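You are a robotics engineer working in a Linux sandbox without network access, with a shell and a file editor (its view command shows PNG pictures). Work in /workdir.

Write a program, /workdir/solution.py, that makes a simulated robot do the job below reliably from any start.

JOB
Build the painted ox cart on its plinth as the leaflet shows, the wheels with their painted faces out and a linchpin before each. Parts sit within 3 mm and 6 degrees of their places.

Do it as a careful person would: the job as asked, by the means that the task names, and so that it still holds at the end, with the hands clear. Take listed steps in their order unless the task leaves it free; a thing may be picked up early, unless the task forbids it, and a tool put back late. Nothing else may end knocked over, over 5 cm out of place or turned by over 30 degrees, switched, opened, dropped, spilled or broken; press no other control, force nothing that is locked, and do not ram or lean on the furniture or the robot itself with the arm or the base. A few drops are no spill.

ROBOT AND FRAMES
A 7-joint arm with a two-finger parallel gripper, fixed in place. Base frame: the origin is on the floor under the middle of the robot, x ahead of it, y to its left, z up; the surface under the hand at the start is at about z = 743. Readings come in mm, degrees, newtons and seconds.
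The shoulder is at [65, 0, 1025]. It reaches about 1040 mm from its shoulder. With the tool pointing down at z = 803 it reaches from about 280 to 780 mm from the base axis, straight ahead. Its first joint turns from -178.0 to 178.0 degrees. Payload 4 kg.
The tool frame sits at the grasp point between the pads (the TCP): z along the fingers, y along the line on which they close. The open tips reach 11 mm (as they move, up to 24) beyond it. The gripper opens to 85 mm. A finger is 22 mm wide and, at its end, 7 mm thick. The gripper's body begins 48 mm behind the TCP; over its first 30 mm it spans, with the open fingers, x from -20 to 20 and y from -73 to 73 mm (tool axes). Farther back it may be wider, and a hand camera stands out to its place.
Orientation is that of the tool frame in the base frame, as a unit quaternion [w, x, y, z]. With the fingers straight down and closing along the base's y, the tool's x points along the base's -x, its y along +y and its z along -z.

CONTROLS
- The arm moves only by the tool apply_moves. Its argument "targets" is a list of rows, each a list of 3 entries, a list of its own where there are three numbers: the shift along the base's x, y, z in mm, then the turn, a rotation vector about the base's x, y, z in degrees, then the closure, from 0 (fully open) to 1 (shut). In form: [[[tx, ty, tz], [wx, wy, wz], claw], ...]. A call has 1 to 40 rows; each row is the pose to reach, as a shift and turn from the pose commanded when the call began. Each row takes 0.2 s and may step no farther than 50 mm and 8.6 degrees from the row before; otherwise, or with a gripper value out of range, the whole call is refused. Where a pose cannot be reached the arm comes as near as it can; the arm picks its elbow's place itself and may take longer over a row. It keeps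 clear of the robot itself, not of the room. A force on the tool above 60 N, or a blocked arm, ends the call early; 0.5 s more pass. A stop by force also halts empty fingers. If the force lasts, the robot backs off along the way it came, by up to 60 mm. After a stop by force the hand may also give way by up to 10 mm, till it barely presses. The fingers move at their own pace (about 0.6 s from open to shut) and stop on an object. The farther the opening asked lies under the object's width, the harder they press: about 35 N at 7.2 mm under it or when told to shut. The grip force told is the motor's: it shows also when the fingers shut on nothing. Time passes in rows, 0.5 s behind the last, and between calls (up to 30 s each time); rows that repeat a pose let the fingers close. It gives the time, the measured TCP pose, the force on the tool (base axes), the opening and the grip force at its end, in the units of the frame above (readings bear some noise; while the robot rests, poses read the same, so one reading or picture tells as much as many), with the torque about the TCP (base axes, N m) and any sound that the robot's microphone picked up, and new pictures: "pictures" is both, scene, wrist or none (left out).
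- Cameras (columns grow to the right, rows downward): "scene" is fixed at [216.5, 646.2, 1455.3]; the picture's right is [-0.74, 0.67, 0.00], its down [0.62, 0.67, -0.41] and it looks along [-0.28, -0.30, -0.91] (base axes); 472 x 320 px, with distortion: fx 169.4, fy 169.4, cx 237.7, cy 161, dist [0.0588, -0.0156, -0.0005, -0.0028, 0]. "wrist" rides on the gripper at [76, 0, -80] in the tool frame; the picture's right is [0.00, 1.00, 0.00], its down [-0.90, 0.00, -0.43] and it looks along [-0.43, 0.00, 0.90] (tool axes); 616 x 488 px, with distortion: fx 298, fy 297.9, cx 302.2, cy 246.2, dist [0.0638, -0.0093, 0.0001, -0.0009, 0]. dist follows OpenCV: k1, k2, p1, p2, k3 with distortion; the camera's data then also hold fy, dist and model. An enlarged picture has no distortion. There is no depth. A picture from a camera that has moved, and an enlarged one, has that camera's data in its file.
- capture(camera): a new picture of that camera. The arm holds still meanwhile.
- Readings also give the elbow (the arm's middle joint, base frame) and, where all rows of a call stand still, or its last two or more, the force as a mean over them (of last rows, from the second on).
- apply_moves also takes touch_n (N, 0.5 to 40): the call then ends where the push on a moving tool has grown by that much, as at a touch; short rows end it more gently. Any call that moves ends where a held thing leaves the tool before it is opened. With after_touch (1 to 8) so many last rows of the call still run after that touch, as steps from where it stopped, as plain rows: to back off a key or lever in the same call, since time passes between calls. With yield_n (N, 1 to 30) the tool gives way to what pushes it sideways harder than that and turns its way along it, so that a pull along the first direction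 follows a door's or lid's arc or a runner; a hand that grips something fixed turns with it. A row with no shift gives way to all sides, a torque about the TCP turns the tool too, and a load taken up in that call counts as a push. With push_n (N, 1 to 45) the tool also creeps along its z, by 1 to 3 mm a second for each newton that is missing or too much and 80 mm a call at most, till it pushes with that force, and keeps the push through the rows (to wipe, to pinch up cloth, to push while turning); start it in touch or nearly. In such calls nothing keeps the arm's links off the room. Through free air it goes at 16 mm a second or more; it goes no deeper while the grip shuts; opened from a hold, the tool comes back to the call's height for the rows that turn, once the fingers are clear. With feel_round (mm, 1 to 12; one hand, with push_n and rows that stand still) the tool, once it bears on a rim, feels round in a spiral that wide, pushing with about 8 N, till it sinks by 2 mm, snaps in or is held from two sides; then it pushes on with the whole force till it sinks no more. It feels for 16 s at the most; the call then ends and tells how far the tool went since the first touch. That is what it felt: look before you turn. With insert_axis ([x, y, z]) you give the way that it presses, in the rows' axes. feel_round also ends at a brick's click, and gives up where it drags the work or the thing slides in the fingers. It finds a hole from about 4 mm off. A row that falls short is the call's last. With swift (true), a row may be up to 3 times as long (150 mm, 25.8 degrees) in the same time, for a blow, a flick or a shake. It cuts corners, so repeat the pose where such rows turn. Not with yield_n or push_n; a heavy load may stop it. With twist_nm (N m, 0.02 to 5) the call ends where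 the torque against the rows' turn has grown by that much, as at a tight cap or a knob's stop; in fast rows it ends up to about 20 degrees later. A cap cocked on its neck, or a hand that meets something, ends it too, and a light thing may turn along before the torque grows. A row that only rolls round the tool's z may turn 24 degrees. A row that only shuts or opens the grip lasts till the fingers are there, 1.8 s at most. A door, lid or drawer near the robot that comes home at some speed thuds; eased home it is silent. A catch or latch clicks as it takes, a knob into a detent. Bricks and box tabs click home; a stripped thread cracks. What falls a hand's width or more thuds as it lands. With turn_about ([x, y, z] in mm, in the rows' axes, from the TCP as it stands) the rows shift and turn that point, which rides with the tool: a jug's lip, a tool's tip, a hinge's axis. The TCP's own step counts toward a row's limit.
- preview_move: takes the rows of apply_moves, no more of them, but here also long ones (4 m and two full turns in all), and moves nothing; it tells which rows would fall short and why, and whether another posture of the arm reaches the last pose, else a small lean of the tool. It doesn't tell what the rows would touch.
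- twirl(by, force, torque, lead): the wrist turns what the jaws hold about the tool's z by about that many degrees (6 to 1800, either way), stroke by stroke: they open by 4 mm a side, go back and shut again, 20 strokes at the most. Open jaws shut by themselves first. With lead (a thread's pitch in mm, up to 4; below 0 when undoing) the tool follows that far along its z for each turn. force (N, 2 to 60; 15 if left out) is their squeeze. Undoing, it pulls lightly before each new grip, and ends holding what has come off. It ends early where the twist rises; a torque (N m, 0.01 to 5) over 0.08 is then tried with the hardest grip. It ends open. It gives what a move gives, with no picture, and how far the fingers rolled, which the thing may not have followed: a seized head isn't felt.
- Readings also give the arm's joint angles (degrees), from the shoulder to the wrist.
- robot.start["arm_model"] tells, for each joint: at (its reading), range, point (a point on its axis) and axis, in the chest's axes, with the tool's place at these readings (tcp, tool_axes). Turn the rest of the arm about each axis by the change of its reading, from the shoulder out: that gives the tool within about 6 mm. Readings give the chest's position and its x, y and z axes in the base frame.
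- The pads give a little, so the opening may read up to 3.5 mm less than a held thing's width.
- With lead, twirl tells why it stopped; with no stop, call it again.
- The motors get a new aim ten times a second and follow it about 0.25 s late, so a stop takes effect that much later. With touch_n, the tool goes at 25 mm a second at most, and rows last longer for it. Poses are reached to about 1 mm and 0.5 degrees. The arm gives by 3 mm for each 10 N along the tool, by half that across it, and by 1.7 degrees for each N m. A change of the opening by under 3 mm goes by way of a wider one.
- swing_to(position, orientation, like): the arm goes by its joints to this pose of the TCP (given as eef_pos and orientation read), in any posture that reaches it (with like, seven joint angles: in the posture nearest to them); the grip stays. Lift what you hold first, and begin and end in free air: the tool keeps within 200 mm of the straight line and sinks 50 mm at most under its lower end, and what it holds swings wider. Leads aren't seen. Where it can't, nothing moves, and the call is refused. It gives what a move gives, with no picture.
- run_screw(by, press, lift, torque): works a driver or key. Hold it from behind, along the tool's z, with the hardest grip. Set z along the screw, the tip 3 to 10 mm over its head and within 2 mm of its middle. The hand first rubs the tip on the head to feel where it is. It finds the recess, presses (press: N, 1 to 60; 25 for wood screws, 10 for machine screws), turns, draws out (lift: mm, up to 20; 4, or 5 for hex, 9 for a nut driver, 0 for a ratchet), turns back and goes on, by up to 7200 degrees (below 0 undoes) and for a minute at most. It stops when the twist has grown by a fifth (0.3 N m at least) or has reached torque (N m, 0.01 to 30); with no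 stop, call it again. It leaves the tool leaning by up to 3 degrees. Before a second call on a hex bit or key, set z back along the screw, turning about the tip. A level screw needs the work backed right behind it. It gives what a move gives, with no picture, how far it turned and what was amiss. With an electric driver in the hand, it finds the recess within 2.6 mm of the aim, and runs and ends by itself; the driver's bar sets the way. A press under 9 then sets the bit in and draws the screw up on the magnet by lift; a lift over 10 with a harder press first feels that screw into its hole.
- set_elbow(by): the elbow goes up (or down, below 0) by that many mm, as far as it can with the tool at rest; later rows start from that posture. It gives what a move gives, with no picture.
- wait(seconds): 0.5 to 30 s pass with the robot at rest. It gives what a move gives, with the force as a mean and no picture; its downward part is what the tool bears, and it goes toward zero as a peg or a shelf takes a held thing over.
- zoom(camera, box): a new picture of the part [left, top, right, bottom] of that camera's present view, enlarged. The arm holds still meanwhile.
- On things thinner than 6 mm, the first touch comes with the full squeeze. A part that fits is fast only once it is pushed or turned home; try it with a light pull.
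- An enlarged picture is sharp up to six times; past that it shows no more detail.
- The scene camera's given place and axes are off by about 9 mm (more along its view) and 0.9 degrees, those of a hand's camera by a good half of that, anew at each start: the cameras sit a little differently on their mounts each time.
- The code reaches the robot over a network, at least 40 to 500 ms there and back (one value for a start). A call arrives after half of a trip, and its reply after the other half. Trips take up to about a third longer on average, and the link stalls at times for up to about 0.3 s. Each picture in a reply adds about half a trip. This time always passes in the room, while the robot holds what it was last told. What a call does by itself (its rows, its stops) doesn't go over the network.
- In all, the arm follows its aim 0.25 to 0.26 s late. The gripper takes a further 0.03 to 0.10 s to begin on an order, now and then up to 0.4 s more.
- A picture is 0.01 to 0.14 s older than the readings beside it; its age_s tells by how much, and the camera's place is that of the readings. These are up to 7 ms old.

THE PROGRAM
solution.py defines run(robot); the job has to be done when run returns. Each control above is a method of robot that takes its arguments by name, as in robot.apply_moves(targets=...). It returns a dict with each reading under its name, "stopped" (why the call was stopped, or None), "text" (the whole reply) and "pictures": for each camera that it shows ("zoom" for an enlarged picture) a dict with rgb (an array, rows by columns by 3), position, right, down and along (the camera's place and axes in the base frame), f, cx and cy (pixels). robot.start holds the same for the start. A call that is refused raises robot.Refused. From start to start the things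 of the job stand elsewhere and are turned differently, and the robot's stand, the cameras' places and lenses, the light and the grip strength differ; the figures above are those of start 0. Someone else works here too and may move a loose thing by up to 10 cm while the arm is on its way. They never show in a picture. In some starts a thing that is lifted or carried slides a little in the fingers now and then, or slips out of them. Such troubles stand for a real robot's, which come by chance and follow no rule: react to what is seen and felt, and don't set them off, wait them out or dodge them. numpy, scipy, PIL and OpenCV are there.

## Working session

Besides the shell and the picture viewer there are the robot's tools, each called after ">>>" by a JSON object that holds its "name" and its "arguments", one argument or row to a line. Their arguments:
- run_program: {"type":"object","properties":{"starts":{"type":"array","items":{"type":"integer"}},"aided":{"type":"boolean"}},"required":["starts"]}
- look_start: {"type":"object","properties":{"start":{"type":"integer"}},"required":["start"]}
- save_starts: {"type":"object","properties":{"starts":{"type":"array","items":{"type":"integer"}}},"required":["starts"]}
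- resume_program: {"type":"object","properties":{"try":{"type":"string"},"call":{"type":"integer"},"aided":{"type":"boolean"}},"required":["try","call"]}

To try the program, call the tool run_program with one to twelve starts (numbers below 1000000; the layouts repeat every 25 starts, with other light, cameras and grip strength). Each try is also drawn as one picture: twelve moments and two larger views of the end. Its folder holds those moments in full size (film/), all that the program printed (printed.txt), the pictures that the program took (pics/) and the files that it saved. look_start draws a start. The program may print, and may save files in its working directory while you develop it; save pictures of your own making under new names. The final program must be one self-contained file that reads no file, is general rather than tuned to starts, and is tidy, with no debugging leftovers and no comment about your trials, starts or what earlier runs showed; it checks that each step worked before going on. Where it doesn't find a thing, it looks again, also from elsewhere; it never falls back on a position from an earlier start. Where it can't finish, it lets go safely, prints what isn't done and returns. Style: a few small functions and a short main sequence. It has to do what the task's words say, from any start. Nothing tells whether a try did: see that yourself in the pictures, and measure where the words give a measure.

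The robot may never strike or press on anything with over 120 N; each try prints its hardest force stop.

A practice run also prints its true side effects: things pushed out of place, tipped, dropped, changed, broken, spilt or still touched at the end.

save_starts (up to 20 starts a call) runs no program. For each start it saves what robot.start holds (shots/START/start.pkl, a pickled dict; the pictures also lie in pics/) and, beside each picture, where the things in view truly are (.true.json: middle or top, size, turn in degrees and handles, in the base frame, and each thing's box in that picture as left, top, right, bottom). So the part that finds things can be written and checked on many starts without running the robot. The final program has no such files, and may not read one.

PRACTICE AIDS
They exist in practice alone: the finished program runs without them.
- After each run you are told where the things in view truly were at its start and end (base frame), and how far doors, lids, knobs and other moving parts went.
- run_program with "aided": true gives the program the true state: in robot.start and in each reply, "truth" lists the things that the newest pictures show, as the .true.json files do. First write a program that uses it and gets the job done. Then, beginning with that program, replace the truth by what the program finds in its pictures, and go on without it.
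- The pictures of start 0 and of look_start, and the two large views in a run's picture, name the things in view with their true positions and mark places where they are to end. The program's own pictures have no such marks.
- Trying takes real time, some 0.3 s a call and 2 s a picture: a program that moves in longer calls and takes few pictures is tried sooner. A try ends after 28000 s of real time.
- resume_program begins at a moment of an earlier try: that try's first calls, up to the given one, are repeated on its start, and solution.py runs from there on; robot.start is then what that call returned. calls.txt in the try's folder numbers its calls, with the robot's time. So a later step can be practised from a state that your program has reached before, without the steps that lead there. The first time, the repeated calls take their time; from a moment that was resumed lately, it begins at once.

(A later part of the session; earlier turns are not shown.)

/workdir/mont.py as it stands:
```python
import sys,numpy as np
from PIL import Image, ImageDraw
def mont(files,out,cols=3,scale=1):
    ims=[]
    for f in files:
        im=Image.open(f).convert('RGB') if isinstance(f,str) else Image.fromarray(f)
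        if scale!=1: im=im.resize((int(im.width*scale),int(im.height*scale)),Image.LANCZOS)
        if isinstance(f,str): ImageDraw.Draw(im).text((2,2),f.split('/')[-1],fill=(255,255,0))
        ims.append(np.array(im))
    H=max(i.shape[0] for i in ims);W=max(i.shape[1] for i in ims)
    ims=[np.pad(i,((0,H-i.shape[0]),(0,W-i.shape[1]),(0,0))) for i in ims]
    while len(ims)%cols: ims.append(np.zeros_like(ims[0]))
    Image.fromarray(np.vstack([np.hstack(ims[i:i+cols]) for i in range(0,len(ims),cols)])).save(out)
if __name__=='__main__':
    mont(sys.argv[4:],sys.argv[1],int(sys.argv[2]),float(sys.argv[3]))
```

```bash
cd /workdir && cat src/60_plan*
```

```text
# ---------------------------------------------------------------- grips and seats

class Kind:
    """How a part may be gripped, how it may lie on the table, and how it goes home.

    The twins are the turns that leave the part the same. It goes home over a depth, the way that its own axes give,
    with the points leads going first. From as near as near, it finds the rest of the way by itself.
    """

    def __init__(self, spots, twins, lying, depth, near, way=(0, 0, -1), leads=((0, 0, 0),)):
        self.spots, self.twins, self.lying = spots, twins, lying
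        self.depth, self.near, self.way, self.leads = depth, near, np.array(way), leads


def turns(step, axis="rz"):
    return [pose(**{axis: angle}) for angle in range(0, 360, step)]


def across(width, frames, cost=0.0, sides=turns(180), room=1000):
    """Spots to grip, the better first: the pads close along each frame's y, on a width, with room under its z."""
    return [(width, cost + 0.4 * rank, frame @ side, room) for rank, frame in enumerate(frames) for side in sides]


def board_spots(*xs):
    return across(5, [pose(x, 0, 45) for x in xs]) + across(61, [pose(0, y, 30.5, rx=90) for y in (2.5, -2.5)], 4)


UPRIGHT, ON_SIDE = pose(), pose(rx=90)
KINDS = {
    "plinth": Kind(across(16, [pose(0, -210, 80, rz=90)]), [], [], 0, 0),
    "axle": Kind(across(20, [pose(x, 0, 14) for x in (0, 25, -25)])
                 + across(49, [pose(x, 0, 28, rz=90) for x in (33.3, -33.3)], 4, room=8)
                 + across(13, [pose(x, 0, 10, rx=roll) for roll in (90, 60, 120) for x in (72, -72)], 8),
                 turns(180), [UPRIGHT, ON_SIDE, pose(rx=-90)], 46, 15),
    "pole": Kind(across(16, [pose(0, y, 7, rz=90 * np.sign(y)) for y in (55, 45, 20, -45, -20, -60)], 0, [pose()])
                 + across(14, [pose(0, y, 7, ry=90) @ pose(rz=90) for y in (0, 20, -20, -50)], 4),
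                 [pose(), pose(z=14, ry=180)], [UPRIGHT, pose(ry=90)], 40, 7, leads=[(0, 82.5, 7), (0, -127.5, 7)]),
    "bed": Kind(across(40, [pose(0, y, z, rz=90) for z in (29, 38) for y in (0, 25, -25)], room=13),
                turns(180), [UPRIGHT], 12, 5),
    "wheel": Kind(across(12, [pose(6, rx=roll) @ pose(z=51, rz=90) for roll in (0, 30, -30)])
                  + across(26, [pose(17, ry=90)], 4, turns(30), room=5),
                  turns(15, "rx"), [pose(ry=-90)], 38, 2, way=(-1, 0, 0)),
    "linchpin": Kind(across(12, [pose(z=z) for z in (12, 9, 15)]) + across(38, [pose(z=1, rx=90)], 30),
                     turns(20), [pose(ry=90)], 18, 6, leads=[(0, 0, -16)]),
    "stake": Kind(across(18, [pose(z=z) for z in (43, 30)], 0, turns(90)),
                  turns(90), [ON_SIDE], 14, 6, leads=[(0, 0, -14)]),
    "long board": Kind(board_spots(0, 20, -20, 40, -40), turns(180), [ON_SIDE], 60, 25),
    "short board": Kind(board_spots(0, 12, -12), turns(180), [ON_SIDE], 60, 25),
    "yoke": Kind(across(16, [pose(z=15)]) + across(14, [pose(x, 0, 16.8, rx=90) for x in (35, -35)], 4),
                 turns(180), [UPRIGHT, ON_SIDE], 22, 4),
}

# The leaflet's steps: a part, the part that it sits on, and its seat there.
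STEPS = [("axle", "plinth", pose(z=66.8)), ("pole", "axle", pose(0, -82.5, 20)), ("bed", "plinth", pose(z=100.8)),
         *[("wheel", "axle", side @ pose(58.5, 0, 9.7)) for side in turns(180)],
         *[("linchpin", "axle", side @ pose(84, 0, 16.5)) for side in turns(180)],
         *[("stake", "bed", pose(45 * i, 69 * j, 16)) for i, j in FOUR],
         *[("long board", "bed", side @ pose(45, 0, 16, rz=90)) for side in turns(180)],
         *[("short board", "bed", side @ pose(0, 69, 16)) for side in turns(180)],
         ("yoke", "plinth", pose(0, -210, 94.8))]
PARTS = {name for name, _, _ in STEPS}
UNCOVERED = 5  # From this step on, the parts stay in reach to the end.


class Seat:
    """A place for a part: a pose on a host (None: on the table), which it reaches over a depth along a way."""

    def __init__(self, host, at, depth, near, way=(0, 0, -1), leads=((0, 0, 0),), twin=pose(), cost=0.0):
        self.host, self.at, self.twin, self.cost = host, at, twin, cost
        self.depth, self.near, self.own_way, self.leads = depth, near, np.array(way), leads

    @property
    def frame(self):
        return self.host.pose if self.host else np.eye(4)

    @property
    def way(self):
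        return self.frame[:3, :3] @ self.own_way

    def pose(self, out=0.0):
        """The part's pose on the seat, or a distance before it."""
        at = self.at @ self.twin
        at[:3, 3] -= out * self.own_way
        return self.frame @ at

    def offset(self, at):
        """How far a part at a pose still has to go, and the shift that would bring its first lead in line."""
        misses = put(self.pose(), self.leads) - put(at, self.leads)
        gaps = misses @ self.way
        return gaps.max(), misses[0] - gaps[0] * self.way

    def holds(self, part, out=0.0, tolerance=3.5):
        """Tells whether a part is on the seat, or a distance before it, as any of its twins."""
        wanted = Thing(part.name, self.pose(out))
        misfit = cKDTree(put(wanted.pose, part.shape.points)).query(put(part.pose, part.shape.sparse))[0].max()
        return length(wanted.middle - part.middle) < tolerance and misfit < tolerance + 2


class PoleSeat(Seat):
    """The pole lies in the axle's notch and points at the plinth's front peg."""

    def __init__(self, plinth, *args, **options):
        super().__init__(*args, **options)
        self.plinth = plinth

    @property
    def frame(self):
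        peg_in_host = put(inv(self.host.pose) @ self.plinth.pose, [0, -210, 0])
        return self.host.pose @ pose(rz=heading(peg_in_host) + 90)


def seats_for(bench, name, host_name, at):
    """A step's seat, once for each of the part's twins."""
    kind, host = KINDS[name], next(thing for thing in bench.cart if thing.name == host_name)
    make = partial(PoleSeat, bench.cart[0]) if name == "pole" else Seat
    return [make(host, at, kind.depth, kind.near, at[:3, :3] @ kind.way, kind.leads, twin) for twin in kind.twins]


class Grip:
    """A way to take a part: hold is the tool's pose on it, once the pads have tipped the part by slant.

    The hand comes with the opening and by the way of door, and takes the part off by the shift lift.
    """

    def __init__(self, part, hold, slant, width, cost):
        self.part, self.hold, self.slant, self.width, self.cost = part, hold, slant, width, cost
        self.opening = self.door = self.lift = None

    @property
    def tool(self):
        return self.part.pose @ self.slant @ self.hold


def lean_of(tool):
    return np.degrees(np.arccos(np.clip(-tool[2, 2], -1, 1)))


def lean_cost(tool):
    return (lean_of(tool) / 25) ** 2 if lean_of(tool) < 97 else np.inf


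def strain(arm, tool):
    """What a stretched arm and a far turn of the first joint cost at a pose."""
    joints = arm.joints(tool)
    return (max(35 - joints[3], 0) / 12) ** 2 + (max(joints[0] - 92, 0) / 6) ** 2


def doors(tool):
    """The shifts by which the hand may leave a pose before it rises, with their prices: upward, or backward."""
    upward = [(0, 25 * unit([0, 0, 1] - tool[2, 1] * tool[:3, 1]))] if abs(tool[2, 1]) < 0.6 else []
    return upward + [(by / 50, -by * tool[:3, 2]) for by in (30, 70, 130) if lean_of(tool) > 10]


def way_out(at, door):
    """Some poses on the way from a pose through a door and up."""
    return [motion(door * share + [0, 0, up]) @ at for share, up in ((0.5, 0), (1, 0), (1, 35), (1, 80), (1, 140))]


def room_at(tools, opening, part, things):
    """The least gap, up to 5, between the hand at these poses and the things; 0 if it touches the part or the table."""
    room = 5
    for tool in tools:
        hand = Thing("hand", tool, hand_shape(opening))
        room = clearance(hand, [MAST, *things], room)
        if room < 1.2 or lowest([hand]) < TABLE or clearance(hand, [part], 0.5) < 0.5:
            return 0
    return room


def room_for(tool, width, part, things):
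    """What it costs that the hand is cramped round a part, with the best opening and door for it."""
    best = (np.inf, 0, None)
    for gap, price in ((8, 0), (5, 0.3), (14, 0.6), (22, 1), (3, 1.5)):
        opening = min(width + 2 * gap, 85)
        at_part = room_at([tool], opening, part, things) if price < best[0] else 0
        for toll, door in doors(tool):
            if at_part and price + toll + (5 - at_part) ** 2 / 4 < best[0]:
                if room := min(at_part, room_at(way_out(tool, door), opening, part, things)):
                    best = min(best, (price + toll + (5 - room) ** 2 / 4, opening, door), key=lambda one: one[0])
    return best


def lift_for(grip, things):
    """The price and the shift that take a gripped part off without running it into something."""
    part = Thing(grip.part.name, grip.part.pose @ grip.slant)
    least = clearance(part, things, 2) - 1.5
    lifts = [(toll, door + [0, 0, 3]) for toll, door in doors(grip.tool)]
    lifts.insert(int(abs(grip.tool[2, 1]) < 0.6), (0, np.array([0, 0, 28.0])))
    free = (lift for lift in lifts
            if all(clearance(Thing(part.name, at), things, 2) > least for at in way_out(part.pose, lift[1])))
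    return next(free, (10, lifts[0][1]))


# Where a spot may lie on the pads, the better first: its distance from their middle line and from their tips.
BITES = np.array(sorted(itertools.product(range(-8, 9), np.arange(2.25, 8.1, 0.25)),
                        key=lambda at: -min(11 - abs(at[0]), at[1]) - (at[1] - abs(at[0])) / 100))


def pads_on(width, floors):
    """The tool's pose in a spot's frame, and how deep the pads bite, such that the finger tips clear the floors.

    Each floor is given as its normal and the spot's height over it.
    """
    fits = np.ones(len(BITES), bool)
    for (x, y, z), height in floors:
        fits &= height + BITES @ [x, z] - 11 * abs(x) - (width / 2 + 9) * abs(y) > 1.6
    aside, bite = BITES[fits.argmax()]
    return motion([aside, 0, bite - tip_reach(width)]), min(11 - abs(aside), bite) * fits.any()


def grips_on(part, tilt):
    """The grips on a part as it lies, in which it is tipped by tilt as the pads close."""
    floor = lowest([part])
    for width, cost, frame, room in KINDS[part.name].spots:
        placed = part.pose @ frame
        pivot = np.r_[placed[:2, 3], floor if width < 6 else placed[2, 3]]
        tip = motion(turn=tilt * unit(np.cross([0, 0, 1], placed[:3, 1])), about=pivot)
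        for pitch in range(-180, 180, 10):
            pitched = facing_down(0, pitch)
            spot = tip @ placed @ pitched
            if lean_of(spot) < 72:
                back, bite = pads_on(width, [(spot[2, :3], spot[2, 3] - floor), (pitched[2, :3], room)])
                if bite:
                    yield Grip(part, frame @ pitched @ back, inv(part.pose) @ tip @ part.pose, width,
                               cost + lean_cost(spot) + (tilt / 3) ** 2 + max(4.5 - bite, 0) ** 2 / 4)


def choose_seat(bench, name, hold, width, seats, limit=np.inf):
    """The cheapest of the seats for a part held so: its cost, the seat (or None), and the hand's opening and door."""
    arm, options, best = bench.arm, [], (limit, None, 0, None)
    for seat in seats:
        home = seat.pose() @ hold
        cost = seat.cost + lean_cost(home)
        if cost < limit and arm.reaches(home) and arm.reaches(seat.pose(seat.depth + 12) @ hold):
            options.append((cost + strain(arm, home), seat, home))
    for cost, seat, home in sorted(options, key=lambda option: option[0]):
        if cost < best[0]:
            price, opening, door = room_for(home, width, Thing(name, seat.pose()), bench.things)
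            if cost + price < best[0] and arm.reaches(motion(door) @ home):
                best = (cost + price, seat, opening, door)
    return best


def grip_cost(bench, grip, seats, limit):
    """The whole cost of a grip, with that of the best seat for it if seats are given; inf if it is over the limit."""
    arm, others, cost = bench.arm, bench.besides([grip.part]), grip.cost
    onward = min(seat.cost + lean_cost(seat.pose() @ grip.hold) for seat in seats) if seats else 0
    if cost + onward > limit - 0.01 or not arm.reaches(grip.tool) or not arm.reaches(raised(grip.tool, 25)):
        return np.inf
    price, grip.opening, grip.door = room_for(grip.tool, grip.width, grip.part, others)
    cost += price + strain(arm, grip.tool)
    if cost + onward >= limit:
        return np.inf
    price, grip.lift = lift_for(grip, others)
    if not seats:
        return cost + price
    onward, seat, *_ = choose_seat(bench, grip.part.name, grip.hold, grip.width, seats, limit - cost - price)
    return cost + price + onward if seat else np.inf


def choose_grip(bench, parts, seats=(), limit=np.inf):
    """The cheapest grip on one of the parts that (if seats are given) can bring it to one of them, or None."""
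    best = None
    for tilt in sorted(range(-20, 21, 4), key=abs):
        if (tilt / 3) ** 2 < limit:
            for grip in sorted((grip for part in parts for grip in grips_on(part, tilt)), key=lambda grip: grip.cost):
                if grip.cost < limit and (cost := grip_cost(bench, grip, seats, limit)) < limit:
                    best, limit, grip.cost = grip, cost, cost
    return best


def within_reach(arm, name, seats, shift=(0, 0, 0)):
    """Tells whether a part, in its best grip, can be brought over one of the seats, were they shifted."""
    holds = [KINDS[name].spots[0][2] @ facing_down(0, pitch) @ pose(z=-16) for pitch in (0, 20, -20)]
    return any(arm.reaches(motion(shift) @ seat.pose(seat.depth + 20) @ hold) for seat in seats for hold in holds)


def standing(name, turn):
    """The pose of a part that is turned so and stands with its middle over the origin."""
    thing = Thing(name, turn)
    return motion(-np.r_[thing.middle[:2], lowest([thing])]) @ turn


def rests_for(bench, name):
    """Free places to set a part down and take a new grip, the better first: in its rack, or on the table."""
    on_end = [at @ standing(name, pose(ry=90)) for _, at in BOARD_SLOTS] if "board" in name else []
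    slots = {"board rack": [at for other, at in BOARD_SLOTS if "board" in name] + on_end,
             "stake rack": [at for other, at in STAKE_SOCKETS if other == name],
             "wheel rest": [WHEEL_IN_REST[1][1]] * (name == "wheel")}
    rests = [Seat(rack, motion(turn=[0, 0, turn], about=Thing(name, at).middle) @ at, 18, 6)
             for rack in bench.things for at in slots.get(rack.name, ()) for turn in (0, 180)]
    spot = bench.free_spot()
    rests += [Seat(None, motion(spot) @ turn @ standing(name, lying), 0, 20)
              for lying in KINDS[name].lying for turn in turns(45)]
    others = [thing for thing in bench.things if thing.name != name or thing in bench.cart
              or length(thing.middle[:2] - spot[:2]) > 40]
    return [rest for rest in rests if clearance(Thing(name, rest.pose(rest.depth + 8)), others) > 5]


def detours_for(bench, name, seats):
    """The rests, once for each of the part's twins, each with the cost of going on from there to one of the seats."""
    detours = []
    for rank, rest in enumerate(rests_for(bench, name)):
        grip = choose_grip(bench, [Thing(name, rest.pose())], seats, 24)
        cost = 5 + (grip.cost if grip else 40 + rank / 4)
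        detours += [Seat(rest.host, rest.at, rest.depth, rest.near, twin=twin, cost=cost) for twin in KINDS[name].twins]
    return detours
```

```bash
cd /workdir && cat src/70_build*; cat dev/overlay.py dev/inject.py dev/resume.py
```

```text
# ---------------------------------------------------------------- moving a part

def let_go(bench, opening, door, top):
    """Opens the fingers, slides them off through a door and rises over a height."""
    arm = bench.arm
    arm.grip(opening)
    arm.probe(motion(door) @ arm.aim, 4, 8)
    arm.go(*bench.way_up(arm.aim, top + 30))


def grasp(bench, grip):
    """Comes down on a part, looking at it on the way, and shuts the fingers on it."""
    arm, part, views = bench.arm, grip.part, []
    top = highest([part])
    arm.grip(grip.opening)
    bench.travel(bench.overhead(motion(grip.door) @ grip.tool, bench.ceiling))
    bench.watch(part, views)
    bench.check_around(part, views[-1])
    arm.go(*bench.way_up(motion(grip.door) @ grip.tool, top + 8)[::-1])
    bench.watch(part, views)
    before = motion(grip.door) @ grip.tool
    arm.go(raised(before, max(arm.aim[2, 3] - before[2, 3] - 3, 0)))
    if not (arm.probe(before) or arm.probe(grip.tool)) or length((grip.tool - arm.pose)[:3, 3]) < 2.5:
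        arm.grip(0)
        if -4 < arm.width - grip.width < 6:
            return
    bench.doubt(part if part.name in PARTS else bench.group_of(part)[0])
    let_go(bench, grip.opening, grip.door, top)
    raise Setback(f"the fingers did not get hold of the {part.name}")


def is_hung(part, seat):
    """Tells whether a part that goes home sideways has begun to do so."""
    gap, _ = seat.offset(part.pose)
    return abs(seat.way[2]) < 0.5 and gap < seat.depth and seat.holds(part, gap, 12)


def fetch(bench, grip, targets):
    """Takes a part in the fingers and, unless it hangs on its way to the first target already, lifts it."""
    arm, part = bench.arm, grip.part
    grasp(bench, grip)
    anchor = motion(put(inv(arm.pose) @ grip.tool, [0, 0, 0]) * [1, 0, 1]) @ inv(grip.hold)
    tip = turn_between(anchor, inv(arm.pose) @ part.pose)
    bench.take_out(part)
    bench.held = Held(part, anchor, grip.width, SKEWED if length(tip) > 2 else GRIPPED, targets)
    if not is_hung(part, targets[0]):
        arm.go(motion(grip.lift) @ arm.aim, step=4)
        if length(tip) > 2:
            arm.go(*bench.way_up(arm.aim, TABLE + 50))
            bench.held.track(bench.look(), bench.things, [np.r_[0, 0, 0, tip * share] for share in (0.5, 1)])


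def line_up(bench, seat, out, aside=(0, 0, 0)):
    """Brings the held part to a distance before its seat; backs off a little if it touches something on the way."""
    arm, in_hand = bench.arm, bench.held.at
    tool = motion(aside) @ seat.pose(out) @ inv(in_hand)
    if length(turn_between(arm.pose, tool)) < 0.6:
        tool = arm.shifted_to(tool, put(in_hand, seat.leads[0]))
    if arm.probe(tool, force=5):
        arm.go(motion(-3 * seat.way) @ arm.aim)


def carry(bench, seat):
    """Brings the held part before a seat, looking at both on the way."""
    arm, held, views = bench.arm, bench.held, []
    top = highest(bench.group_of(seat.host)) if seat.host else TABLE + 30
    near = seat.pose(seat.depth + 12) @ inv(held.at)
    aside = near[:3, 1] * [1, 1, 0] * np.sign(near[:3, 1] @ (arm.shoulder - near[:3, 3])) * 70
    bench.travel(bench.overhead(motion(aside) @ near, top + 25))
    bench.watch(seat.host, views)
    arm.go(*bench.way_up(seat.pose(seat.depth + 12) @ inv(held.at), top + 20)[::-1])
    for out in (12, 5):
        line_up(bench, seat, seat.depth + out)
        bench.watch(seat.host, views)


def insert(bench, seat):
    """Feeds the held part home. Where it catches, the hand looks, then feels for the way in or lines it up again."""
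    arm, held, aside = bench.arm, bench.held, np.zeros(3)

    def feed(out, **options):
        return arm.probe(motion((seat.offset(bench.held_pose)[0] - out) * seat.way) @ arm.aim, **options)

    def look():
        bench.watch(seat.host, [])
        return seat.offset(bench.held_pose)

    for _ in range(7):
        line_up(bench, seat, np.clip(seat.offset(bench.held_pose)[0], 0, seat.depth + 0.5) + 2.5, aside)
        touched = feed(-9, step=1.3, force=3)
        gap, miss = caught_at, caught_miss = seat.offset(bench.held_pose)
        if gap > seat.near or not touched:
            caught_at, _ = gap, miss = look()
            if touched and gap > seat.near and length(miss - caught_miss) < 1.5:
                arm.feel_for_hole(seat.way)
                gap, miss = look()
        note("gap", caught_at, gap, inv(seat.pose()) @ bench.held_pose, held.slid, touched)
        if touched and gap < seat.near and length(miss) < 3.5:
            return
        if length(miss) >= 3.5 and gap < seat.depth:
            feed(seat.depth + 3, force=15)
        aside = -miss * (gap < caught_at - 2 and length(miss) < 3)
    feed(seat.depth + 15, force=15)
    if seat.host:
        bench.doubt(bench.group_of(seat.host)[0])
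    raise Setback(f"the {held.part.name} does not go home")


def is_seated(bench, part, seat, views):
    """Fits a part to the pictures, from the seat and from its last pose; tells whether they show it on the seat."""
    found = []
    for start, handicap in ((seat.pose(), 0), (part.pose, 0.03)):
        part.pose = start
        found.append((fit([Body([part], SETTLING)], views, bench.things, (4, 2, 1)) - handicap, part.pose))
    quality, at = max(found, key=lambda entry: entry[0])
    part.pose = rolled_up(part.name, at)
    note("confirm", quality, inv(seat.pose()) @ at, part.name)
    return quality > 0.5 and seat.holds(part) and (part.name != "wheel" or faces_right(part, views, bench.things))


def confirm(bench, part, seat):
    """Looks at a doubted part from three sides, and clears the doubt if it is on the seat."""
    views = [bench.look(), *bench.close_views(part.middle, (50, -50), 0, 230)]
    if seat.host and not bench.track(bench.group_of(seat.host), views[:]):
        bench.miss(bench.group_of(seat.host)[0])
    if is_seated(bench, part, seat, views):
        del bench.doubted[part]


def deliver(bench, targets):
    """Takes the held part to the best of the targets, sets it there and lets go."""
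    held = bench.held
    _, seat, opening, door = choose_seat(bench, held.part.name, inv(held.at), held.width, targets)
    if not seat:
        raise Setback(f"there is no place for the {held.part.name} as it is held")
    held.hints.append(seat.pose())
    if not is_hung(Thing(held.part.name, bench.held_pose), seat):
        carry(bench, seat)
    insert(bench, seat)
    bench.release(bench.held_pose)
    let_go(bench, opening, door, highest([held.part]))
    confirm(bench, held.part, seat)


def set_down(bench):
    """Lowers the held part on a free spot of the table, however it is held, and lets go."""
    arm, held, spot = bench.arm, bench.held, bench.free_spot()
    tool = motion(turn=[0, 0, heading(spot - arm.shoulder) - heading(arm.aim[:3, 3] - arm.shoulder)]) @ arm.aim
    tool = motion(spot - put(tool @ held.at, held.part.shape.middle)) @ tool
    bench.travel(raised(tool, bench.table + 40 - lowest(bench.load(tool))))
    arm.probe(raised(arm.aim, -65), step=2, force=3)
    bench.release(bench.held_pose)
    let_go(bench, min(held.width + 20, 85), -40 * arm.aim[:3, 2], highest([held.part]))


# ---------------------------------------------------------------- building

def slide_plinth(bench, shifts):
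    """Slides the plinth by its front post, by the first of the shifts that there is room for."""
    arm, cart = bench.arm, bench.cart
    others = [MAST, *bench.besides(cart)]
    free = (shift for shift in shifts
            if all(clearance(Thing(thing.name, motion(shift * share) @ thing.pose), others) > 3
                   for thing in cart for share in (0.3, 0.65, 1)))
    shift, grip = next(free, None), choose_grip(bench, cart[:1])
    if shift is None or grip is None:
        return
    grasp(bench, grip)
    gripped_at = arm.pose
    arm.move(motion(shift + 3 * unit(shift)) @ arm.aim, step=4)
    shift = (arm.pose - gripped_at)[:3, 3] * [1, 1, 0]
    for thing in cart:
        thing.pose = motion(shift) @ thing.pose
    bench.drawn += shift
    arm.move(arm.pose)
    let_go(bench, grip.opening, grip.door, highest(cart))
    bench.watch(cart[0], [])


def bring_into_reach(bench, name, seats):
    """Draws the plinth nearer if a seat is too far out; before the last step, it goes back to near its old place."""
    arm, drawn = bench.arm, bench.drawn
    if name == STEPS[-1][0] and length(drawn) > 35:
        slide_plinth(bench, [-drawn * share for share in (1, 1 - 30 / length(drawn))])
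    if not within_reach(arm, name, seats):
        inward = unit((arm.shoulder - seats[0].pose()[:3, 3]) * [1, 1, 0])
        shifts = (put(pose(rz=turn), size * inward) for size in range(10, 200, 10) for turn in (0, 20, -20, 40, -40))
        slide_plinth(bench, (shift for shift in shifts if within_reach(arm, name, seats, shift - 6 * inward)))


def loose(bench, name):
    return [thing for thing in bench.besides(bench.cart) if thing.name == name]


def plan(bench, name, seats):
    """A grip on a loose part of this name and where it may be taken: to the seats, or to a rest for a better grip."""
    parts, targets = loose(bench, name), seats
    if not (grip := choose_grip(bench, parts, targets, 10.5)):
        targets = seats + detours_for(bench, name, seats)
        grip = choose_grip(bench, parts, targets)
    if not grip:
        for part in parts:
            bench.doubt(part)
        raise Setback(f"there is no grip that brings the {name} to its seat")
    note("plan", name, grip.cost, grip.tool, "lean", lean_of(grip.tool), grip.width, grip.opening, grip.slant, len(targets) - len(seats))
    return grip, targets


def work_on(bench, step):
    """Takes a step of the leaflet one stage further; the step is done once a part has been seen on its seat."""
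    name, host_name, at = STEPS[step]
    seats = seats_for(bench, name, host_name, at)
    for part in loose(bench, name):
        if seats[0].holds(part):
            return bench.mount(part, step, seats[0].frame @ at)
    if not bench.held:
        bring_into_reach(bench, name, seats)
        fetch(bench, *plan(bench, name, seats))
    if bench.held.setbacks < 4:
        deliver(bench, bench.held.targets if bench.held.setbacks < 2 else detours_for(bench, name, seats))
    else:
        set_down(bench)


def undone(bench):
    return [step for step in range(len(STEPS)) if step not in bench.mounted.values()]


def advance(bench):
    """Finds what is not known, then works on the first step that is not done."""
    if bench.area is None:
        bench.survey()
    bench.clear_doubts()
    work_on(bench, undone(bench)[0])


def attempt(bench, action):
    """Does an action and takes note of a setback. A part that was lost is sought under the hand first."""
    try:
        action(bench)
    except (Setback, bench.arm.robot.Refused) as setback:
        print(f"Setback: {setback}.")
        if bench.held and (isinstance(setback, Slip) or bench.arm.width < 1.2):
            fallen = Thing(bench.held.part.name, bench.held_pose)
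            note("DROPPED", fallen.name, fallen.pose)
            bench.release(raised(fallen.pose, bench.table - lowest([fallen])))
        elif bench.held:
            bench.held.setbacks += 1


def build(bench):
    """Goes on till every step is done, or many attempts in a row have brought no new one."""
    most = idle = 0
    while undone(bench) and idle < 16:
        attempt(bench, advance)
        most, idle = max(most, len(bench.mounted)), 0 if len(bench.mounted) > most else idle + 1


def inspect(bench):
    """Looks at the finished cart from all round; a part that is not seen on its seat is looked at from near."""
    views = bench.close_views(put(bench.cart[0].pose, [0, -40, 110]), (90, 30, -30, -90), 0, 290)
    if not (views and bench.track(bench.cart, views[:])):
        bench.miss(bench.cart[0])
    for part, step in list(bench.mounted.items()):
        seat = seats_for(bench, *STEPS[step])[0]
        if step >= UNCOVERED and not is_seated(bench, part, seat, views):
            part.pose = seat.pose()
            bench.doubt(part)
            confirm(bench, part, seat)


def retire(bench):
    """Sets down what is still held, and lifts the hand clear of everything."""
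    if bench.held:
        set_down(bench)
    bench.arm.go(*bench.way_up(bench.arm.aim, bench.ceiling + 80))


def run(robot):
    bench = Bench(robot)
    build(bench)
    if not undone(bench):
        attempt(bench, inspect)
        build(bench)
    attempt(bench, retire)
    missing = [STEPS[step][0] for step in undone(bench)]
    print(f"Not done: {', '.join(missing)}." if missing else "The ox cart is built.")


# ======== development overlay ========
import pickle, time, os, traceback, warnings
warnings.simplefilter("ignore")
np.set_printoptions(suppress=True, precision=2, linewidth=200)
_LOG = open("log.txt", "w"); _REC = []; _S = dict(n=0, bench=None, calls=0)
def desc(M):
    return '[%.1f %.1f %.1f | %.1f %.1f %.1f]' % (*M[:3, 3], *Rotation.from_matrix(M[:3, :3]).as_euler('xyz', degrees=True))
def _fmt(x):
    if isinstance(x, np.ndarray) and x.shape == (4, 4): return desc(x)
    if isinstance(x, (float, np.floating)): return '%.2f' % x
    return str(x)
def note(*a):
    b = _S['bench']
    _LOG.write('%6.1f c%-3d %s\n' % (b.arm.reading['time'] if b else 0, _S['calls'], ' '.join(map(_fmt, a)))); _LOG.flush()
_print = print
def print(*a):
    note('PRINT', *a); _print(*a)
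_init = Bench.__init__
def _binit(self, robot):
    _init(self, robot); _S['bench'] = self
Bench.__init__ = _binit
_call = Arm.call
def _c(self, control, aim, **k):
    try: r = _call(self, control, aim, **k)
    except self.robot.Refused as e:
        note('   REFUSED', control, str(e)[:150], aim, np.round(k.get('like', []))); raise
    finally: _S['calls'] += 1
    ex = {a: b for a, b in k.items() if a not in ('targets', 'position', 'orientation', 'like')}
    t = k.get('targets')
    note('   .', control[:5], (len(t), np.round(t[-1][0], 1).tolist(), round(t[-1][2], 2)) if t else '', ex or '', self.pose, 'e', (self.pose - aim)[:3, 3].round(1), 'w%.1f' % self.width,
         'F', self.reading.get('ft_force'), (r or '')[:75])
    if (r and 'as much as was asked' not in r) or 'feel_round' in k or 'sound' in self.reading['text'] or 'thud' in self.reading['text']: note('     TEXT', self.reading['text'].replace('\n', ' / ')[:700])
    return r
Arm.call = _c
_look = Bench.look
def _l(self):
    cap = self.arm.robot.capture; got = {}
    class R:
        def __getattr__(s, n): return getattr(rob, n)
        def capture(s, **k):
            got.update(cap(**k)); return got
    rob = self.arm.robot; self.arm.robot = R()
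    try: v = _look(self)
    finally: self.arm.robot = rob; _S['calls'] += 1
    _S['n'] += 1; v.n = _S['n']; v.truth = got.get('truth')
    pic = dict(got['pictures']['wrist']); pic['rgb'] = cv2.imencode('.jpg', pic['rgb'], [1, 97, cv2.IMWRITE_JPEG_SAMPLING_FACTOR, cv2.IMWRITE_JPEG_SAMPLING_FACTOR_444])[1]
    _REC.append(dict(n=v.n, pic=pic, tool=self.arm.pose, width=self.arm.width, truth=v.truth, mount=self.lens.mount, gains=self.lens.gains, call=_S['calls'],
                     groups=[[(t.name, t.pose) for t in g] for g in self.groups], held=self.held and self.held.part.name, in_hand=self.held and self.held.at, anchor=self.held and self.held.anchor, fits=[], doubted=[t.name for t in self.doubted]))
    note('  look', v.n, list(got) if v.n == 1 else '')
    return v
Bench.look = _l
_fit = fit
def fit(bodies, views, scene, *a, **k):
    q = _fit(bodies, views, scene, *a, **k)
    if len(bodies) < 3 and hasattr(views[-1], 'n') and not _S.get('search'):
        for b in bodies:
            note('     fit', [v.n for v in views], b.things[0].name, len(b.things), 'q', b.quality, 'n', b.seen, b.moved)
            _REC[views[-1].n - 1]['fits'].append(([(t.name, t.pose) for t in b.things], b.quality))
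    elif len(bodies) > 3:
        note('mount', views[0].lens.mount, views[0].lens.gains, ' '.join('%s %.2f z%.1f;' % (b.things[0].name, b.quality, b.things[0].pose[2, 3] - TABLE) for b in bodies))
    return q
_search = search
def search(kit, *a, **k):
    _S['search'] = 1; r = _search(kit, *a, **k); _S['search'] = 0; note('   search', kit[0][0], r[0], r[1][0].pose if r[1] else ''); return r
TN = {'yoke': 'ox yoke', 'stake': 'grooved stake', 'long board': 'long cart board', 'short board': 'short cart board', 'wheel': 'cart wheel', 'axle': 'cart axle', 'pole': 'cart pole', 'linchpin': 'linchpin', 'bed': 'cart bed'}
def terr(v, thing):
    t = getattr(v, 'truth', None)
    if not t: return ''
    c = [x for x in (t['things'] if isinstance(t, dict) else t) if x['name'] == TN.get(thing.name)]
    if not c: return 'T?'
    x = min(c, key=lambda x: length(thing.middle - x['centre'])); return 'Terr %s tilt %d' % ((thing.middle - x['centre']).round(1), x['tilt'])
_locate = locate
def locate(name, views, *a):
    _S['search'] = 1; t0 = time.process_time(); r = _locate(name, views, *a); _S['search'] = 0
    _REC[views[-1].n - 1]['fits'].append(([(name, r[1])], r[0]))
    note('locate', name, [v.n for v in views], r[0], r[1], terr(views[-1], Thing(name, r[1])), 't%.0f' % (time.process_time() - t0)); return r
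_track = Held.track
def _t(self, view, *a):
    _S['search'] = 1; _track(self, view, *a); _S['search'] = 0
    _REC[view.n - 1]['fits'].append(([(self.part.name, view.riders[1].pose)], 1))
    note('  held', view.n, self.part.name, self.slid.round(1), terr(view, view.riders[1]))
Held.track = _t
_run = run
def run(robot):
    t0 = time.process_time()
    try: _run(robot)
    except Exception:
        note(traceback.format_exc()); _print(traceback.format_exc()[-400:])
    finally:
        note('cpu', time.process_time() - t0); pickle.dump(_REC, open('rec.pkl', 'wb'))


# ======== forced drops (development only) ========
DROP_P = {'axle': .5, 'pole': .5, 'bed': .5, 'wheel': .2, 'linchpin': .3, 'stake': .35, 'long board': .5, 'short board': .5, 'yoke': .6}
_D = dict(rng=None, held=None, left=None, done=set())
_call2 = Arm.call
def _c2(self, control, aim, **k):
    b = _S['bench']
    if _D['rng'] is None: _D['rng'] = np.random.default_rng(int(self.robot.start['pictures']['wrist']['f'] * 1000) + 1)
    rng = _D['rng']
    if b.held is not _D['held']:
        _D['held'] = b.held; _D['left'] = None
        if b.held and id(b.held.part) not in _D['done']:
            _D['done'].add(id(b.held.part))
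            if rng.random() < DROP_P[b.held.part.name]: _D['left'] = int(rng.choice([1, 2, 2, 3, 3, 4, 4, 5, 6, 7, 8]))
    if _D['left'] is not None:
        _D['left'] -= 1
        if _D['left'] <= 0 and 'push_n' not in k:
            _D['left'] = None
            op = float(np.clip(1 - (self.width + 9) / 85, 0, 1))
            if control == 'swing_to':
                _call2(self, control, aim, **k)
                d = np.r_[rng.normal(size=2) * 10, 0]
                rows = [[(d * i).tolist(), [0, 0, 0], op] for i in (1, 2, 3, 3)]
            else:
                rows = k['targets']; j = int(rng.integers(len(rows)))
                rows = rows[:j] + [[r[0], r[1], op] for r in rows[j:j + 3]]
                rows = (rows + rows[-1:])[:40]
            to = motion(rows[-1][0], rows[-1][1], self.aim[:3, 3]) @ self.aim
            note('INJECT', b.held.part.name, control)
            self.closure = op
            _call2(self, 'apply_moves', to, targets=rows)
            raise Slip('forced')
    return _call2(self, control, aim, **k)
Arm.call = _c2
import glob
def restore(robot, run, call, closure=1.0):
    R = pickle.load(open(sorted(glob.glob(f'/workdir/runs/{run}*'))[0] + '/rec.pkl', 'rb'))
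    r = next((r for r in R if r['call'] > call), R[-1])
    b = Bench(robot); b.groups = [[Thing(*t) for t in g] for g in r['groups']]; b.lens.mount = r['mount']; b.lens.gains = r['gains']
    b.arm.closure = closure; _S['calls'] = call
    if r['held']: b.held = Held(Thing(r['held'], r['tool'] @ r['in_hand']), r['anchor'], round(r["width"]), GRIPPED, [])
    b.area = ConvexHull(np.vstack([put(P, SHAPES[n].corners)[:, :2] for g in next(x for x in R if len(x['groups']) > 8)['groups'] for n, P in g])).equations
    return b
```

```bash
cd /workdir && grep -n "\.table\|\.area" src/*.py dev/*.py | grep -v "^src/3[57]"; cat dev/pd.py dev/p5.py dev/l2.py dev/util.py; ls runs | tail -40
```

```text
src/50_bench.py:60:        self.table, self.groups, self.area = TABLE, [], None
src/50_bench.py:107:        spots = spots[(spots @ self.area[:, :2].T + self.area[:, 2] < -60).all(1)]
src/50_bench.py:111:        return np.r_[spots[np.argmax(np.minimum(room, 180) - far ** 2 / 600)], self.table]
src/50_bench.py:218:        self.table = np.median([lowest(group) for group in self.groups if group[0].name in KINDS])
src/50_bench.py:219:        self.area = ConvexHull(np.vstack([put(t.pose, t.shape.corners)[:, :2] for t in self.things])).equations
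src/50_bench.py:225:        sink = motion([0, 0, self.table - lowest(group)])
src/50_bench.py:238:        around, rating = np.r_[group[0].middle[:2], self.table], 0
src/50_bench.py:240:            rating, found = search(kit, Overview(views, around, 280, self.table, others), others)
src/50_bench.py:243:            rating, found = search(kit, Overview(views, (420, 150), 700, self.table, others), others)
src/50_bench.py:252:        around, known, views = np.r_[part.middle[:2], self.table + 30], self.besides([part]), []
src/50_bench.py:257:            rating, part.pose = locate(part.name, views, known, self.table, hints) if views else (0, part.pose)
src/50_bench.py:259:                rating, part.pose = locate(part.name, near, known, self.table, [part.pose, *hints])
src/70_build.py:150:    bench.travel(raised(tool, bench.table + 40 - lowest(bench.load(tool))))
src/70_build.py:231:    if bench.area is None:
src/70_build.py:246:            bench.release(raised(fallen.pose, bench.table - lowest([fallen])))
dev/l2.py:32:    b.table=np.median([lowest(g) for g in b.groups if 'rack' in g[0].name or g[0].name in('plinth','wheel rest')])
dev/l2.py:40:        q,P=locate(c['name'],views,b.things,Table(fv,b.table),c['hints'])
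dev/l2.py:41:    else: q,P=locate(c['name'],views,b.things,b.table,c['hints'])
dev/l3.py:7:    T=Table(fv,b.table); q,P=locate(c['name'],views,b.things,T,c['hints']); print(a,q,desc(P),c['true'],c['tilt'])
dev/p1.py:11:    b.area=ConvexHull(np.vstack([put(t.pose,t.shape.corners)[:,:2] for t in b.things])).equations
dev/pd.py:5:    b.area = ConvexHull(np.vstack([put(P, SHAPES[n].corners)[:, :2] for g in next(x for x in R if len(x['groups']) > 8)['groups'] for n, P in g])).equations
dev/pd.py:6:    b.table=np.median([lowest(g) for g in b.groups if 'rack' in g[0].name or g[0].name in('plinth','wheel rest')])
dev/pd.py:15:    seats=seats_for(b,*STEPS[step]); parts=loose(b,name); print(b.table,[desc(p.pose) for p in parts])
dev/resume.py:8:    b.area = ConvexHull(np.vstack([put(P, SHAPES[n].corners)[:, :2] for g in next(x for x in R if len(x['groups']) > 8)['groups'] for n, P in g])).equations
dev/sv.py:19:    print(run,'t%.0f'%(time.time()-t0),'table %.1f'%b.table); print('  ',' '.join(out[:13])); print('  ',' '.join(out[13:26]))
from util import *
def note(*a): pass
def state(run,n):
    R=loadrec(run); r=R[n-1]; b=bench_at(r)
    b.area = ConvexHull(np.vstack([put(P, SHAPES[n].corners)[:, :2] for g in next(x for x in R if len(x['groups']) > 8)['groups'] for n, P in g])).equations
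    b.table=np.median([lowest(g) for g in b.groups if 'rack' in g[0].name or g[0].name in('plinth','wheel rest')])
    for things,q in r['fits']:
        for name,P in things:
            c=[t for t in b.things if t.name==name and len(b.group_of(t))==1]
            if c and len(things)==1: c[-1].pose=P
    b.arm.reading['gripper_width']=20
    return b
if __name__=='__main__':
    b=state(sys.argv[1],int(sys.argv[2])); step=int(sys.argv[3]); name=STEPS[step][0]
    seats=seats_for(b,*STEPS[step]); parts=loose(b,name); print(b.table,[desc(p.pose) for p in parts])
    t=time.time(); g=choose_grip(b,parts); print('any grip',g and (g.cost,g.width,desc(g.tool),g.opening),time.time()-t)
    t=time.time(); D=detours_for(b,name,seats); print(len(D),time.time()-t)
    for d in D[::len(KINDS[name].twins)]: print('  ',d.host and d.host.name,desc(d.pose()),round(d.cost,1))
    t=time.time(); g=choose_grip(b,parts,seats+D); print('grip',g and (g.cost,g.width,desc(g.tool),g.opening),time.time()-t)
from pd import *
import warnings; warnings.simplefilter('ignore')
from multiprocessing import Pool
POSES={'axle':[(90,0),(180,0)],'pole':[(0,90)],'bed':[(90,0),(0,90),(180,0)],'wheel':[(0,-90),(0,90),(0,0)],'linchpin':[(0,90),(180,0)],'stake':[(90,0)],
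 'long board':[(90,0),(180,0)],'short board':[(90,0),(0,90)],'yoke':[(90,0),(180,0)]}
def scene(run,step):
    R=loadrec(run); r=next(r for r in R if r['groups'] and any(g[0][0]=='plinth' and len(g)==step+1 for g in r['groups']) and r['n']>11 and not r['held'] and not r['doubted'])
    return state(run,r['n'])
def solve(a):
    run,name,rx,ry,yaw=a; step=[s[0] for s in STEPS].index(name); b=scene(run,step); t=time.process_time()
    parts=loose(b,name)
    for p in parts: b.take_out(p)
    p=parts[0]; p.pose=rolled_up(name,motion(b.free_spot())@pose(rz=yaw)@standing(name,pose(rx=rx,ry=ry))); b.groups.append([p]); out=[]
    for hop in range(5):
        seats=seats_for(b,*STEPS[step])
        try: g,targets=plan(b,name,seats)
        except Setback: out.append('NOGRIP'); break
        b.take_out(p); c,seat,*_=choose_seat(b,name,g.hold,g.width,targets)
        e=Rotation.from_matrix(seat.pose()[:3,:3]).inv().apply([0,0,1]).round().astype(int)
        out.append('c%.0f w%d l%d>%d %s up%s'%(g.cost,g.width,lean_of(g.tool),lean_of(seat.pose()@g.hold),seat.host and seat.host.name,''.join(map(str,e))))
        if seat in seats: out.append('OK'); break
        p.pose=rolled_up(name,seat.pose()); b.groups.append([p])
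    return '%s %s (%d,%d) y%d: %s t%d'%(run[-2:],name,rx,ry,yaw,' | '.join(out),time.process_time()-t)
if __name__=='__main__':
    A=[(run,n,rx,ry,yaw) for n,ps in POSES.items() if len(sys.argv)<2 or any(a in n for a in sys.argv[1:]) for rx,ry in ps for run,yaw in (('023_start0',20),('023_start2',130))]
    with Pool(2) as p: print('\n'.join(p.map(solve,A,1)))
from util import *
import re
from multiprocessing import Pool
TN = {'yoke': 'ox yoke', 'stake': 'grooved stake', 'long board': 'long cart board', 'short board': 'short cart board', 'wheel': 'cart wheel', 'axle': 'cart axle', 'pole': 'cart pole', 'linchpin': 'linchpin', 'bed': 'cart bed'}
def build_cases(runs):
    """first-stage searches after each drop, with small copies of their views"""
    out=[]
    for d in sorted(g for run in runs for g in glob.glob(f'/workdir/runs/{run}*')):
        R=pickle.load(open(d+'/rec.pkl','rb')); armed=False; first=[r for r in R if r['n']<=9]
        for l in open(d+'/log.txt'):
            if 'DROPPED' in l: armed=True
            m=re.search(r' locate (.*?) \[(.*?)\] (\S+)',l)
            if m and armed:
                armed=False; ns=[int(x) for x in m[2].split(',')]; name=m[1]; r=R[ns[-1]-1]
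                if not r['truth']: continue
                prev=next(x for x in R[:ns[0]-1][::-1] if not x['held'] and name not in x['doubted'])
                G=[[(n,P) for n,P in g] for g in r['groups']]; i=max(k for k,g in enumerate(G) if len(g)==1 and g[0][0]==name)
                hints=[G[i][0][1]]; del G[i]
                known=[put(P,SHAPES[n].middle) for g in G for n,P in g if n==name]
                hints+=[P for g in prev['groups'] for n,P in g if n==name and all(length(put(P,SHAPES[n].middle)-k)>5 for k in known)]
                T=[x for k in range(ns[0]-1,min(ns[-1]+14,len(R))) if R[k]['truth'] and name in R[k]['doubted'] and k<ns[-1]+14 for x in (R[k]['truth']['things'] if isinstance(R[k]['truth'],dict) else R[k]['truth']) if x['name']==TN[name] and all(length(k2-x['centre'])>7 for k2 in known)]
                if not T: continue
                out.append(dict(id=d.split('/')[-1].replace('_start','/')+'/%d'%ns[0],name=name,recs=[R[n-1] for n in ns],G=G,hints=hints,true=np.array(T[0]['centre']),tilt=T[0]['tilt'],first=first if not out or out[-1]['dir']!=d else None,dir=d))
    for c in out:
        if c['first'] is None: c['first']=next(x['first'] for x in out if x['dir']==c['dir'])
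    return out
def setup(c):
    b=bench_at(c['recs'][-1]); b.groups=[[Thing(*t) for t in g] for g in c['G']]; b.held=None
    views=[]
    for r in c['recs']:
        bb=bench_at(r); bb.lens=b.lens; views.append(view_at(r,bb))
    b.table=np.median([lowest(g) for g in b.groups if 'rack' in g[0].name or g[0].name in('plinth','wheel rest')])
    return b,views
def one(i):
    c=C[i]; b,views=setup(c); t=time.process_time()
    if 'Table' in globals():
        fv=[]
        for r in c['first']:
            bb=bench_at(r); bb.lens=b.lens; fv.append(view_at(r,bb))
        q,P=locate(c['name'],views,b.things,Table(fv,b.table),c['hints'])
    else: q,P=locate(c['name'],views,b.things,b.table,c['hints'])
    e=length(Thing(c['name'],P).middle-c['true'])
    return c['id'],c['name'],c['tilt'],q,e,time.process_time()-t
if sys.argv[1:2]==['make']:
    C=build_cases(sys.argv[2:]); pickle.dump(C,open('l2.pkl','wb')); print(len(C)); sys.exit()
C=pickle.load(open('/workdir/dev/l2.pkl','rb'))
if __name__=='__main__':
    cv2.setNumThreads(1)
    I=[i for i,c in enumerate(C) if len(sys.argv)<2 or any(a in c['name'] or a==c['id'] for a in sys.argv[1:])]
    with Pool(2) as p: res=p.map(one,I,1)
    print(' '.join('%s %s t%d q%.2f e%d;'%(i[4:],n[:5],t,q,e) for i,n,t,q,e,_ in res if e>6 or q<0.6))
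    print('ok %d/%d'%(sum(r[4]<6 for r in res),len(res)),'mean q',np.mean([r[3] for r in res if r[4]<6]).round(2),'time',np.mean([r[5] for r in res]).round(1))
import glob,json,sys,pickle,time,os
import numpy as np
from PIL import Image
np.set_printoptions(suppress=True,precision=2,linewidth=160)
for _f in sorted(glob.glob('/workdir/src/*.py')): exec(compile(open(_f).read(),_f,'exec'))
sys.path.insert(0,'/workdir')
from mont import mont
def loadpic(f):
    d=json.load(open(f[:-3]+'json')); d={k:(np.array(v) if isinstance(v,list) else v) for k,v in d.items()}; d['rgb']=np.array(Image.open(f).convert('RGB')); return d
CAM0=pose_of([77,0,-82],np.c_[[0,1,0],[-.9023,0,-.431],[-.431,0,.9023]])
def loadview(f,lens,w=85):
    v=View(loadpic(f),lens); v.name=f; v.riders=[Thing('hand',v.reported@inv(CAM0),hand_shape(w))]; return v
def draw(v,things,scene,S=1,crop=None):
    im=cv2.resize(np.clip(v.rgb,0,255).astype(np.uint8),None,fx=S,fy=S,interpolation=cv2.INTER_CUBIC)
    for t in things:
        P,N,a,b=outline(t,v,scene)
        if not len(P): continue
        uv=v.project(put(t.pose,P)); off,w=match_edges(v,uv,N,a,b,3)
        for p,o,ww in zip(uv,off,w):
            c=(0,255,0) if ww>0 and abs(o)<1.2 else (255,255,0) if ww>0 else (255,0,255)
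            x,y=((p+.5)*S-.5).round().astype(int); im[y:y+1+(S>1),x:x+1+(S>1)]=c
    return im
def desc(M):
    return '%7.1f %7.1f %6.1f | %6.1f %6.1f %6.1f'%(*M[:3,3],*Rotation.from_matrix(M[:3,:3]).as_euler('xyz',degrees=True))
def loadrec(run):
    d=sorted(glob.glob(f'/workdir/runs/{run}*'))[0]
    return pickle.load(open(d+'/rec.pkl','rb'))
class FakeRobot: start=pickle.load(open('/workdir/shots/0/start.pkl','rb'))
def bench_at(r):
    b=Bench(FakeRobot); b.groups=[[Thing(*t) for t in g] for g in r['groups']]; b.lens.mount=r['mount']; b.lens.gains=r['gains']
    b.arm.reading=dict(b.arm.reading); b.arm.reading.update(eef_pos=r['tool'][:3,3],orientation=np.roll(Rotation.from_matrix(r['tool'][:3,:3]).as_quat(),1),gripper_width=r['width'])
    if r['held']: b.held=Held(Thing(r['held'],r['tool']@r['in_hand']),r.get('anchor',r['in_hand']),round(r['width']),GRIPPED,[]); b.held.at=r['in_hand']
    return b
def view_at(r,b=None):
    b=b or bench_at(r); p=dict(r['pic']); p['rgb']=cv2.imdecode(p['rgb'],1); return View(p,b.lens,b.load(r['tool']))
def note(*a): pass
021_start15
021_start19
021_start2
021_start22
021_start4
021_start6
021_start7
021_start9
022_start10
022_start11
022_start14
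022_start16
022_start19
022_start22
022_start6
022_start9
023_start0
023_start1
023_start12
023_start13
023_start15
023_start16
023_start17
023_start2
023_start3
023_start4
023_start5
023_start8
024_start10
024_start11
024_start14
024_start18
024_start19
024_start20
024_start21
024_start22
024_start23
024_start6
024_start7
024_start9
```

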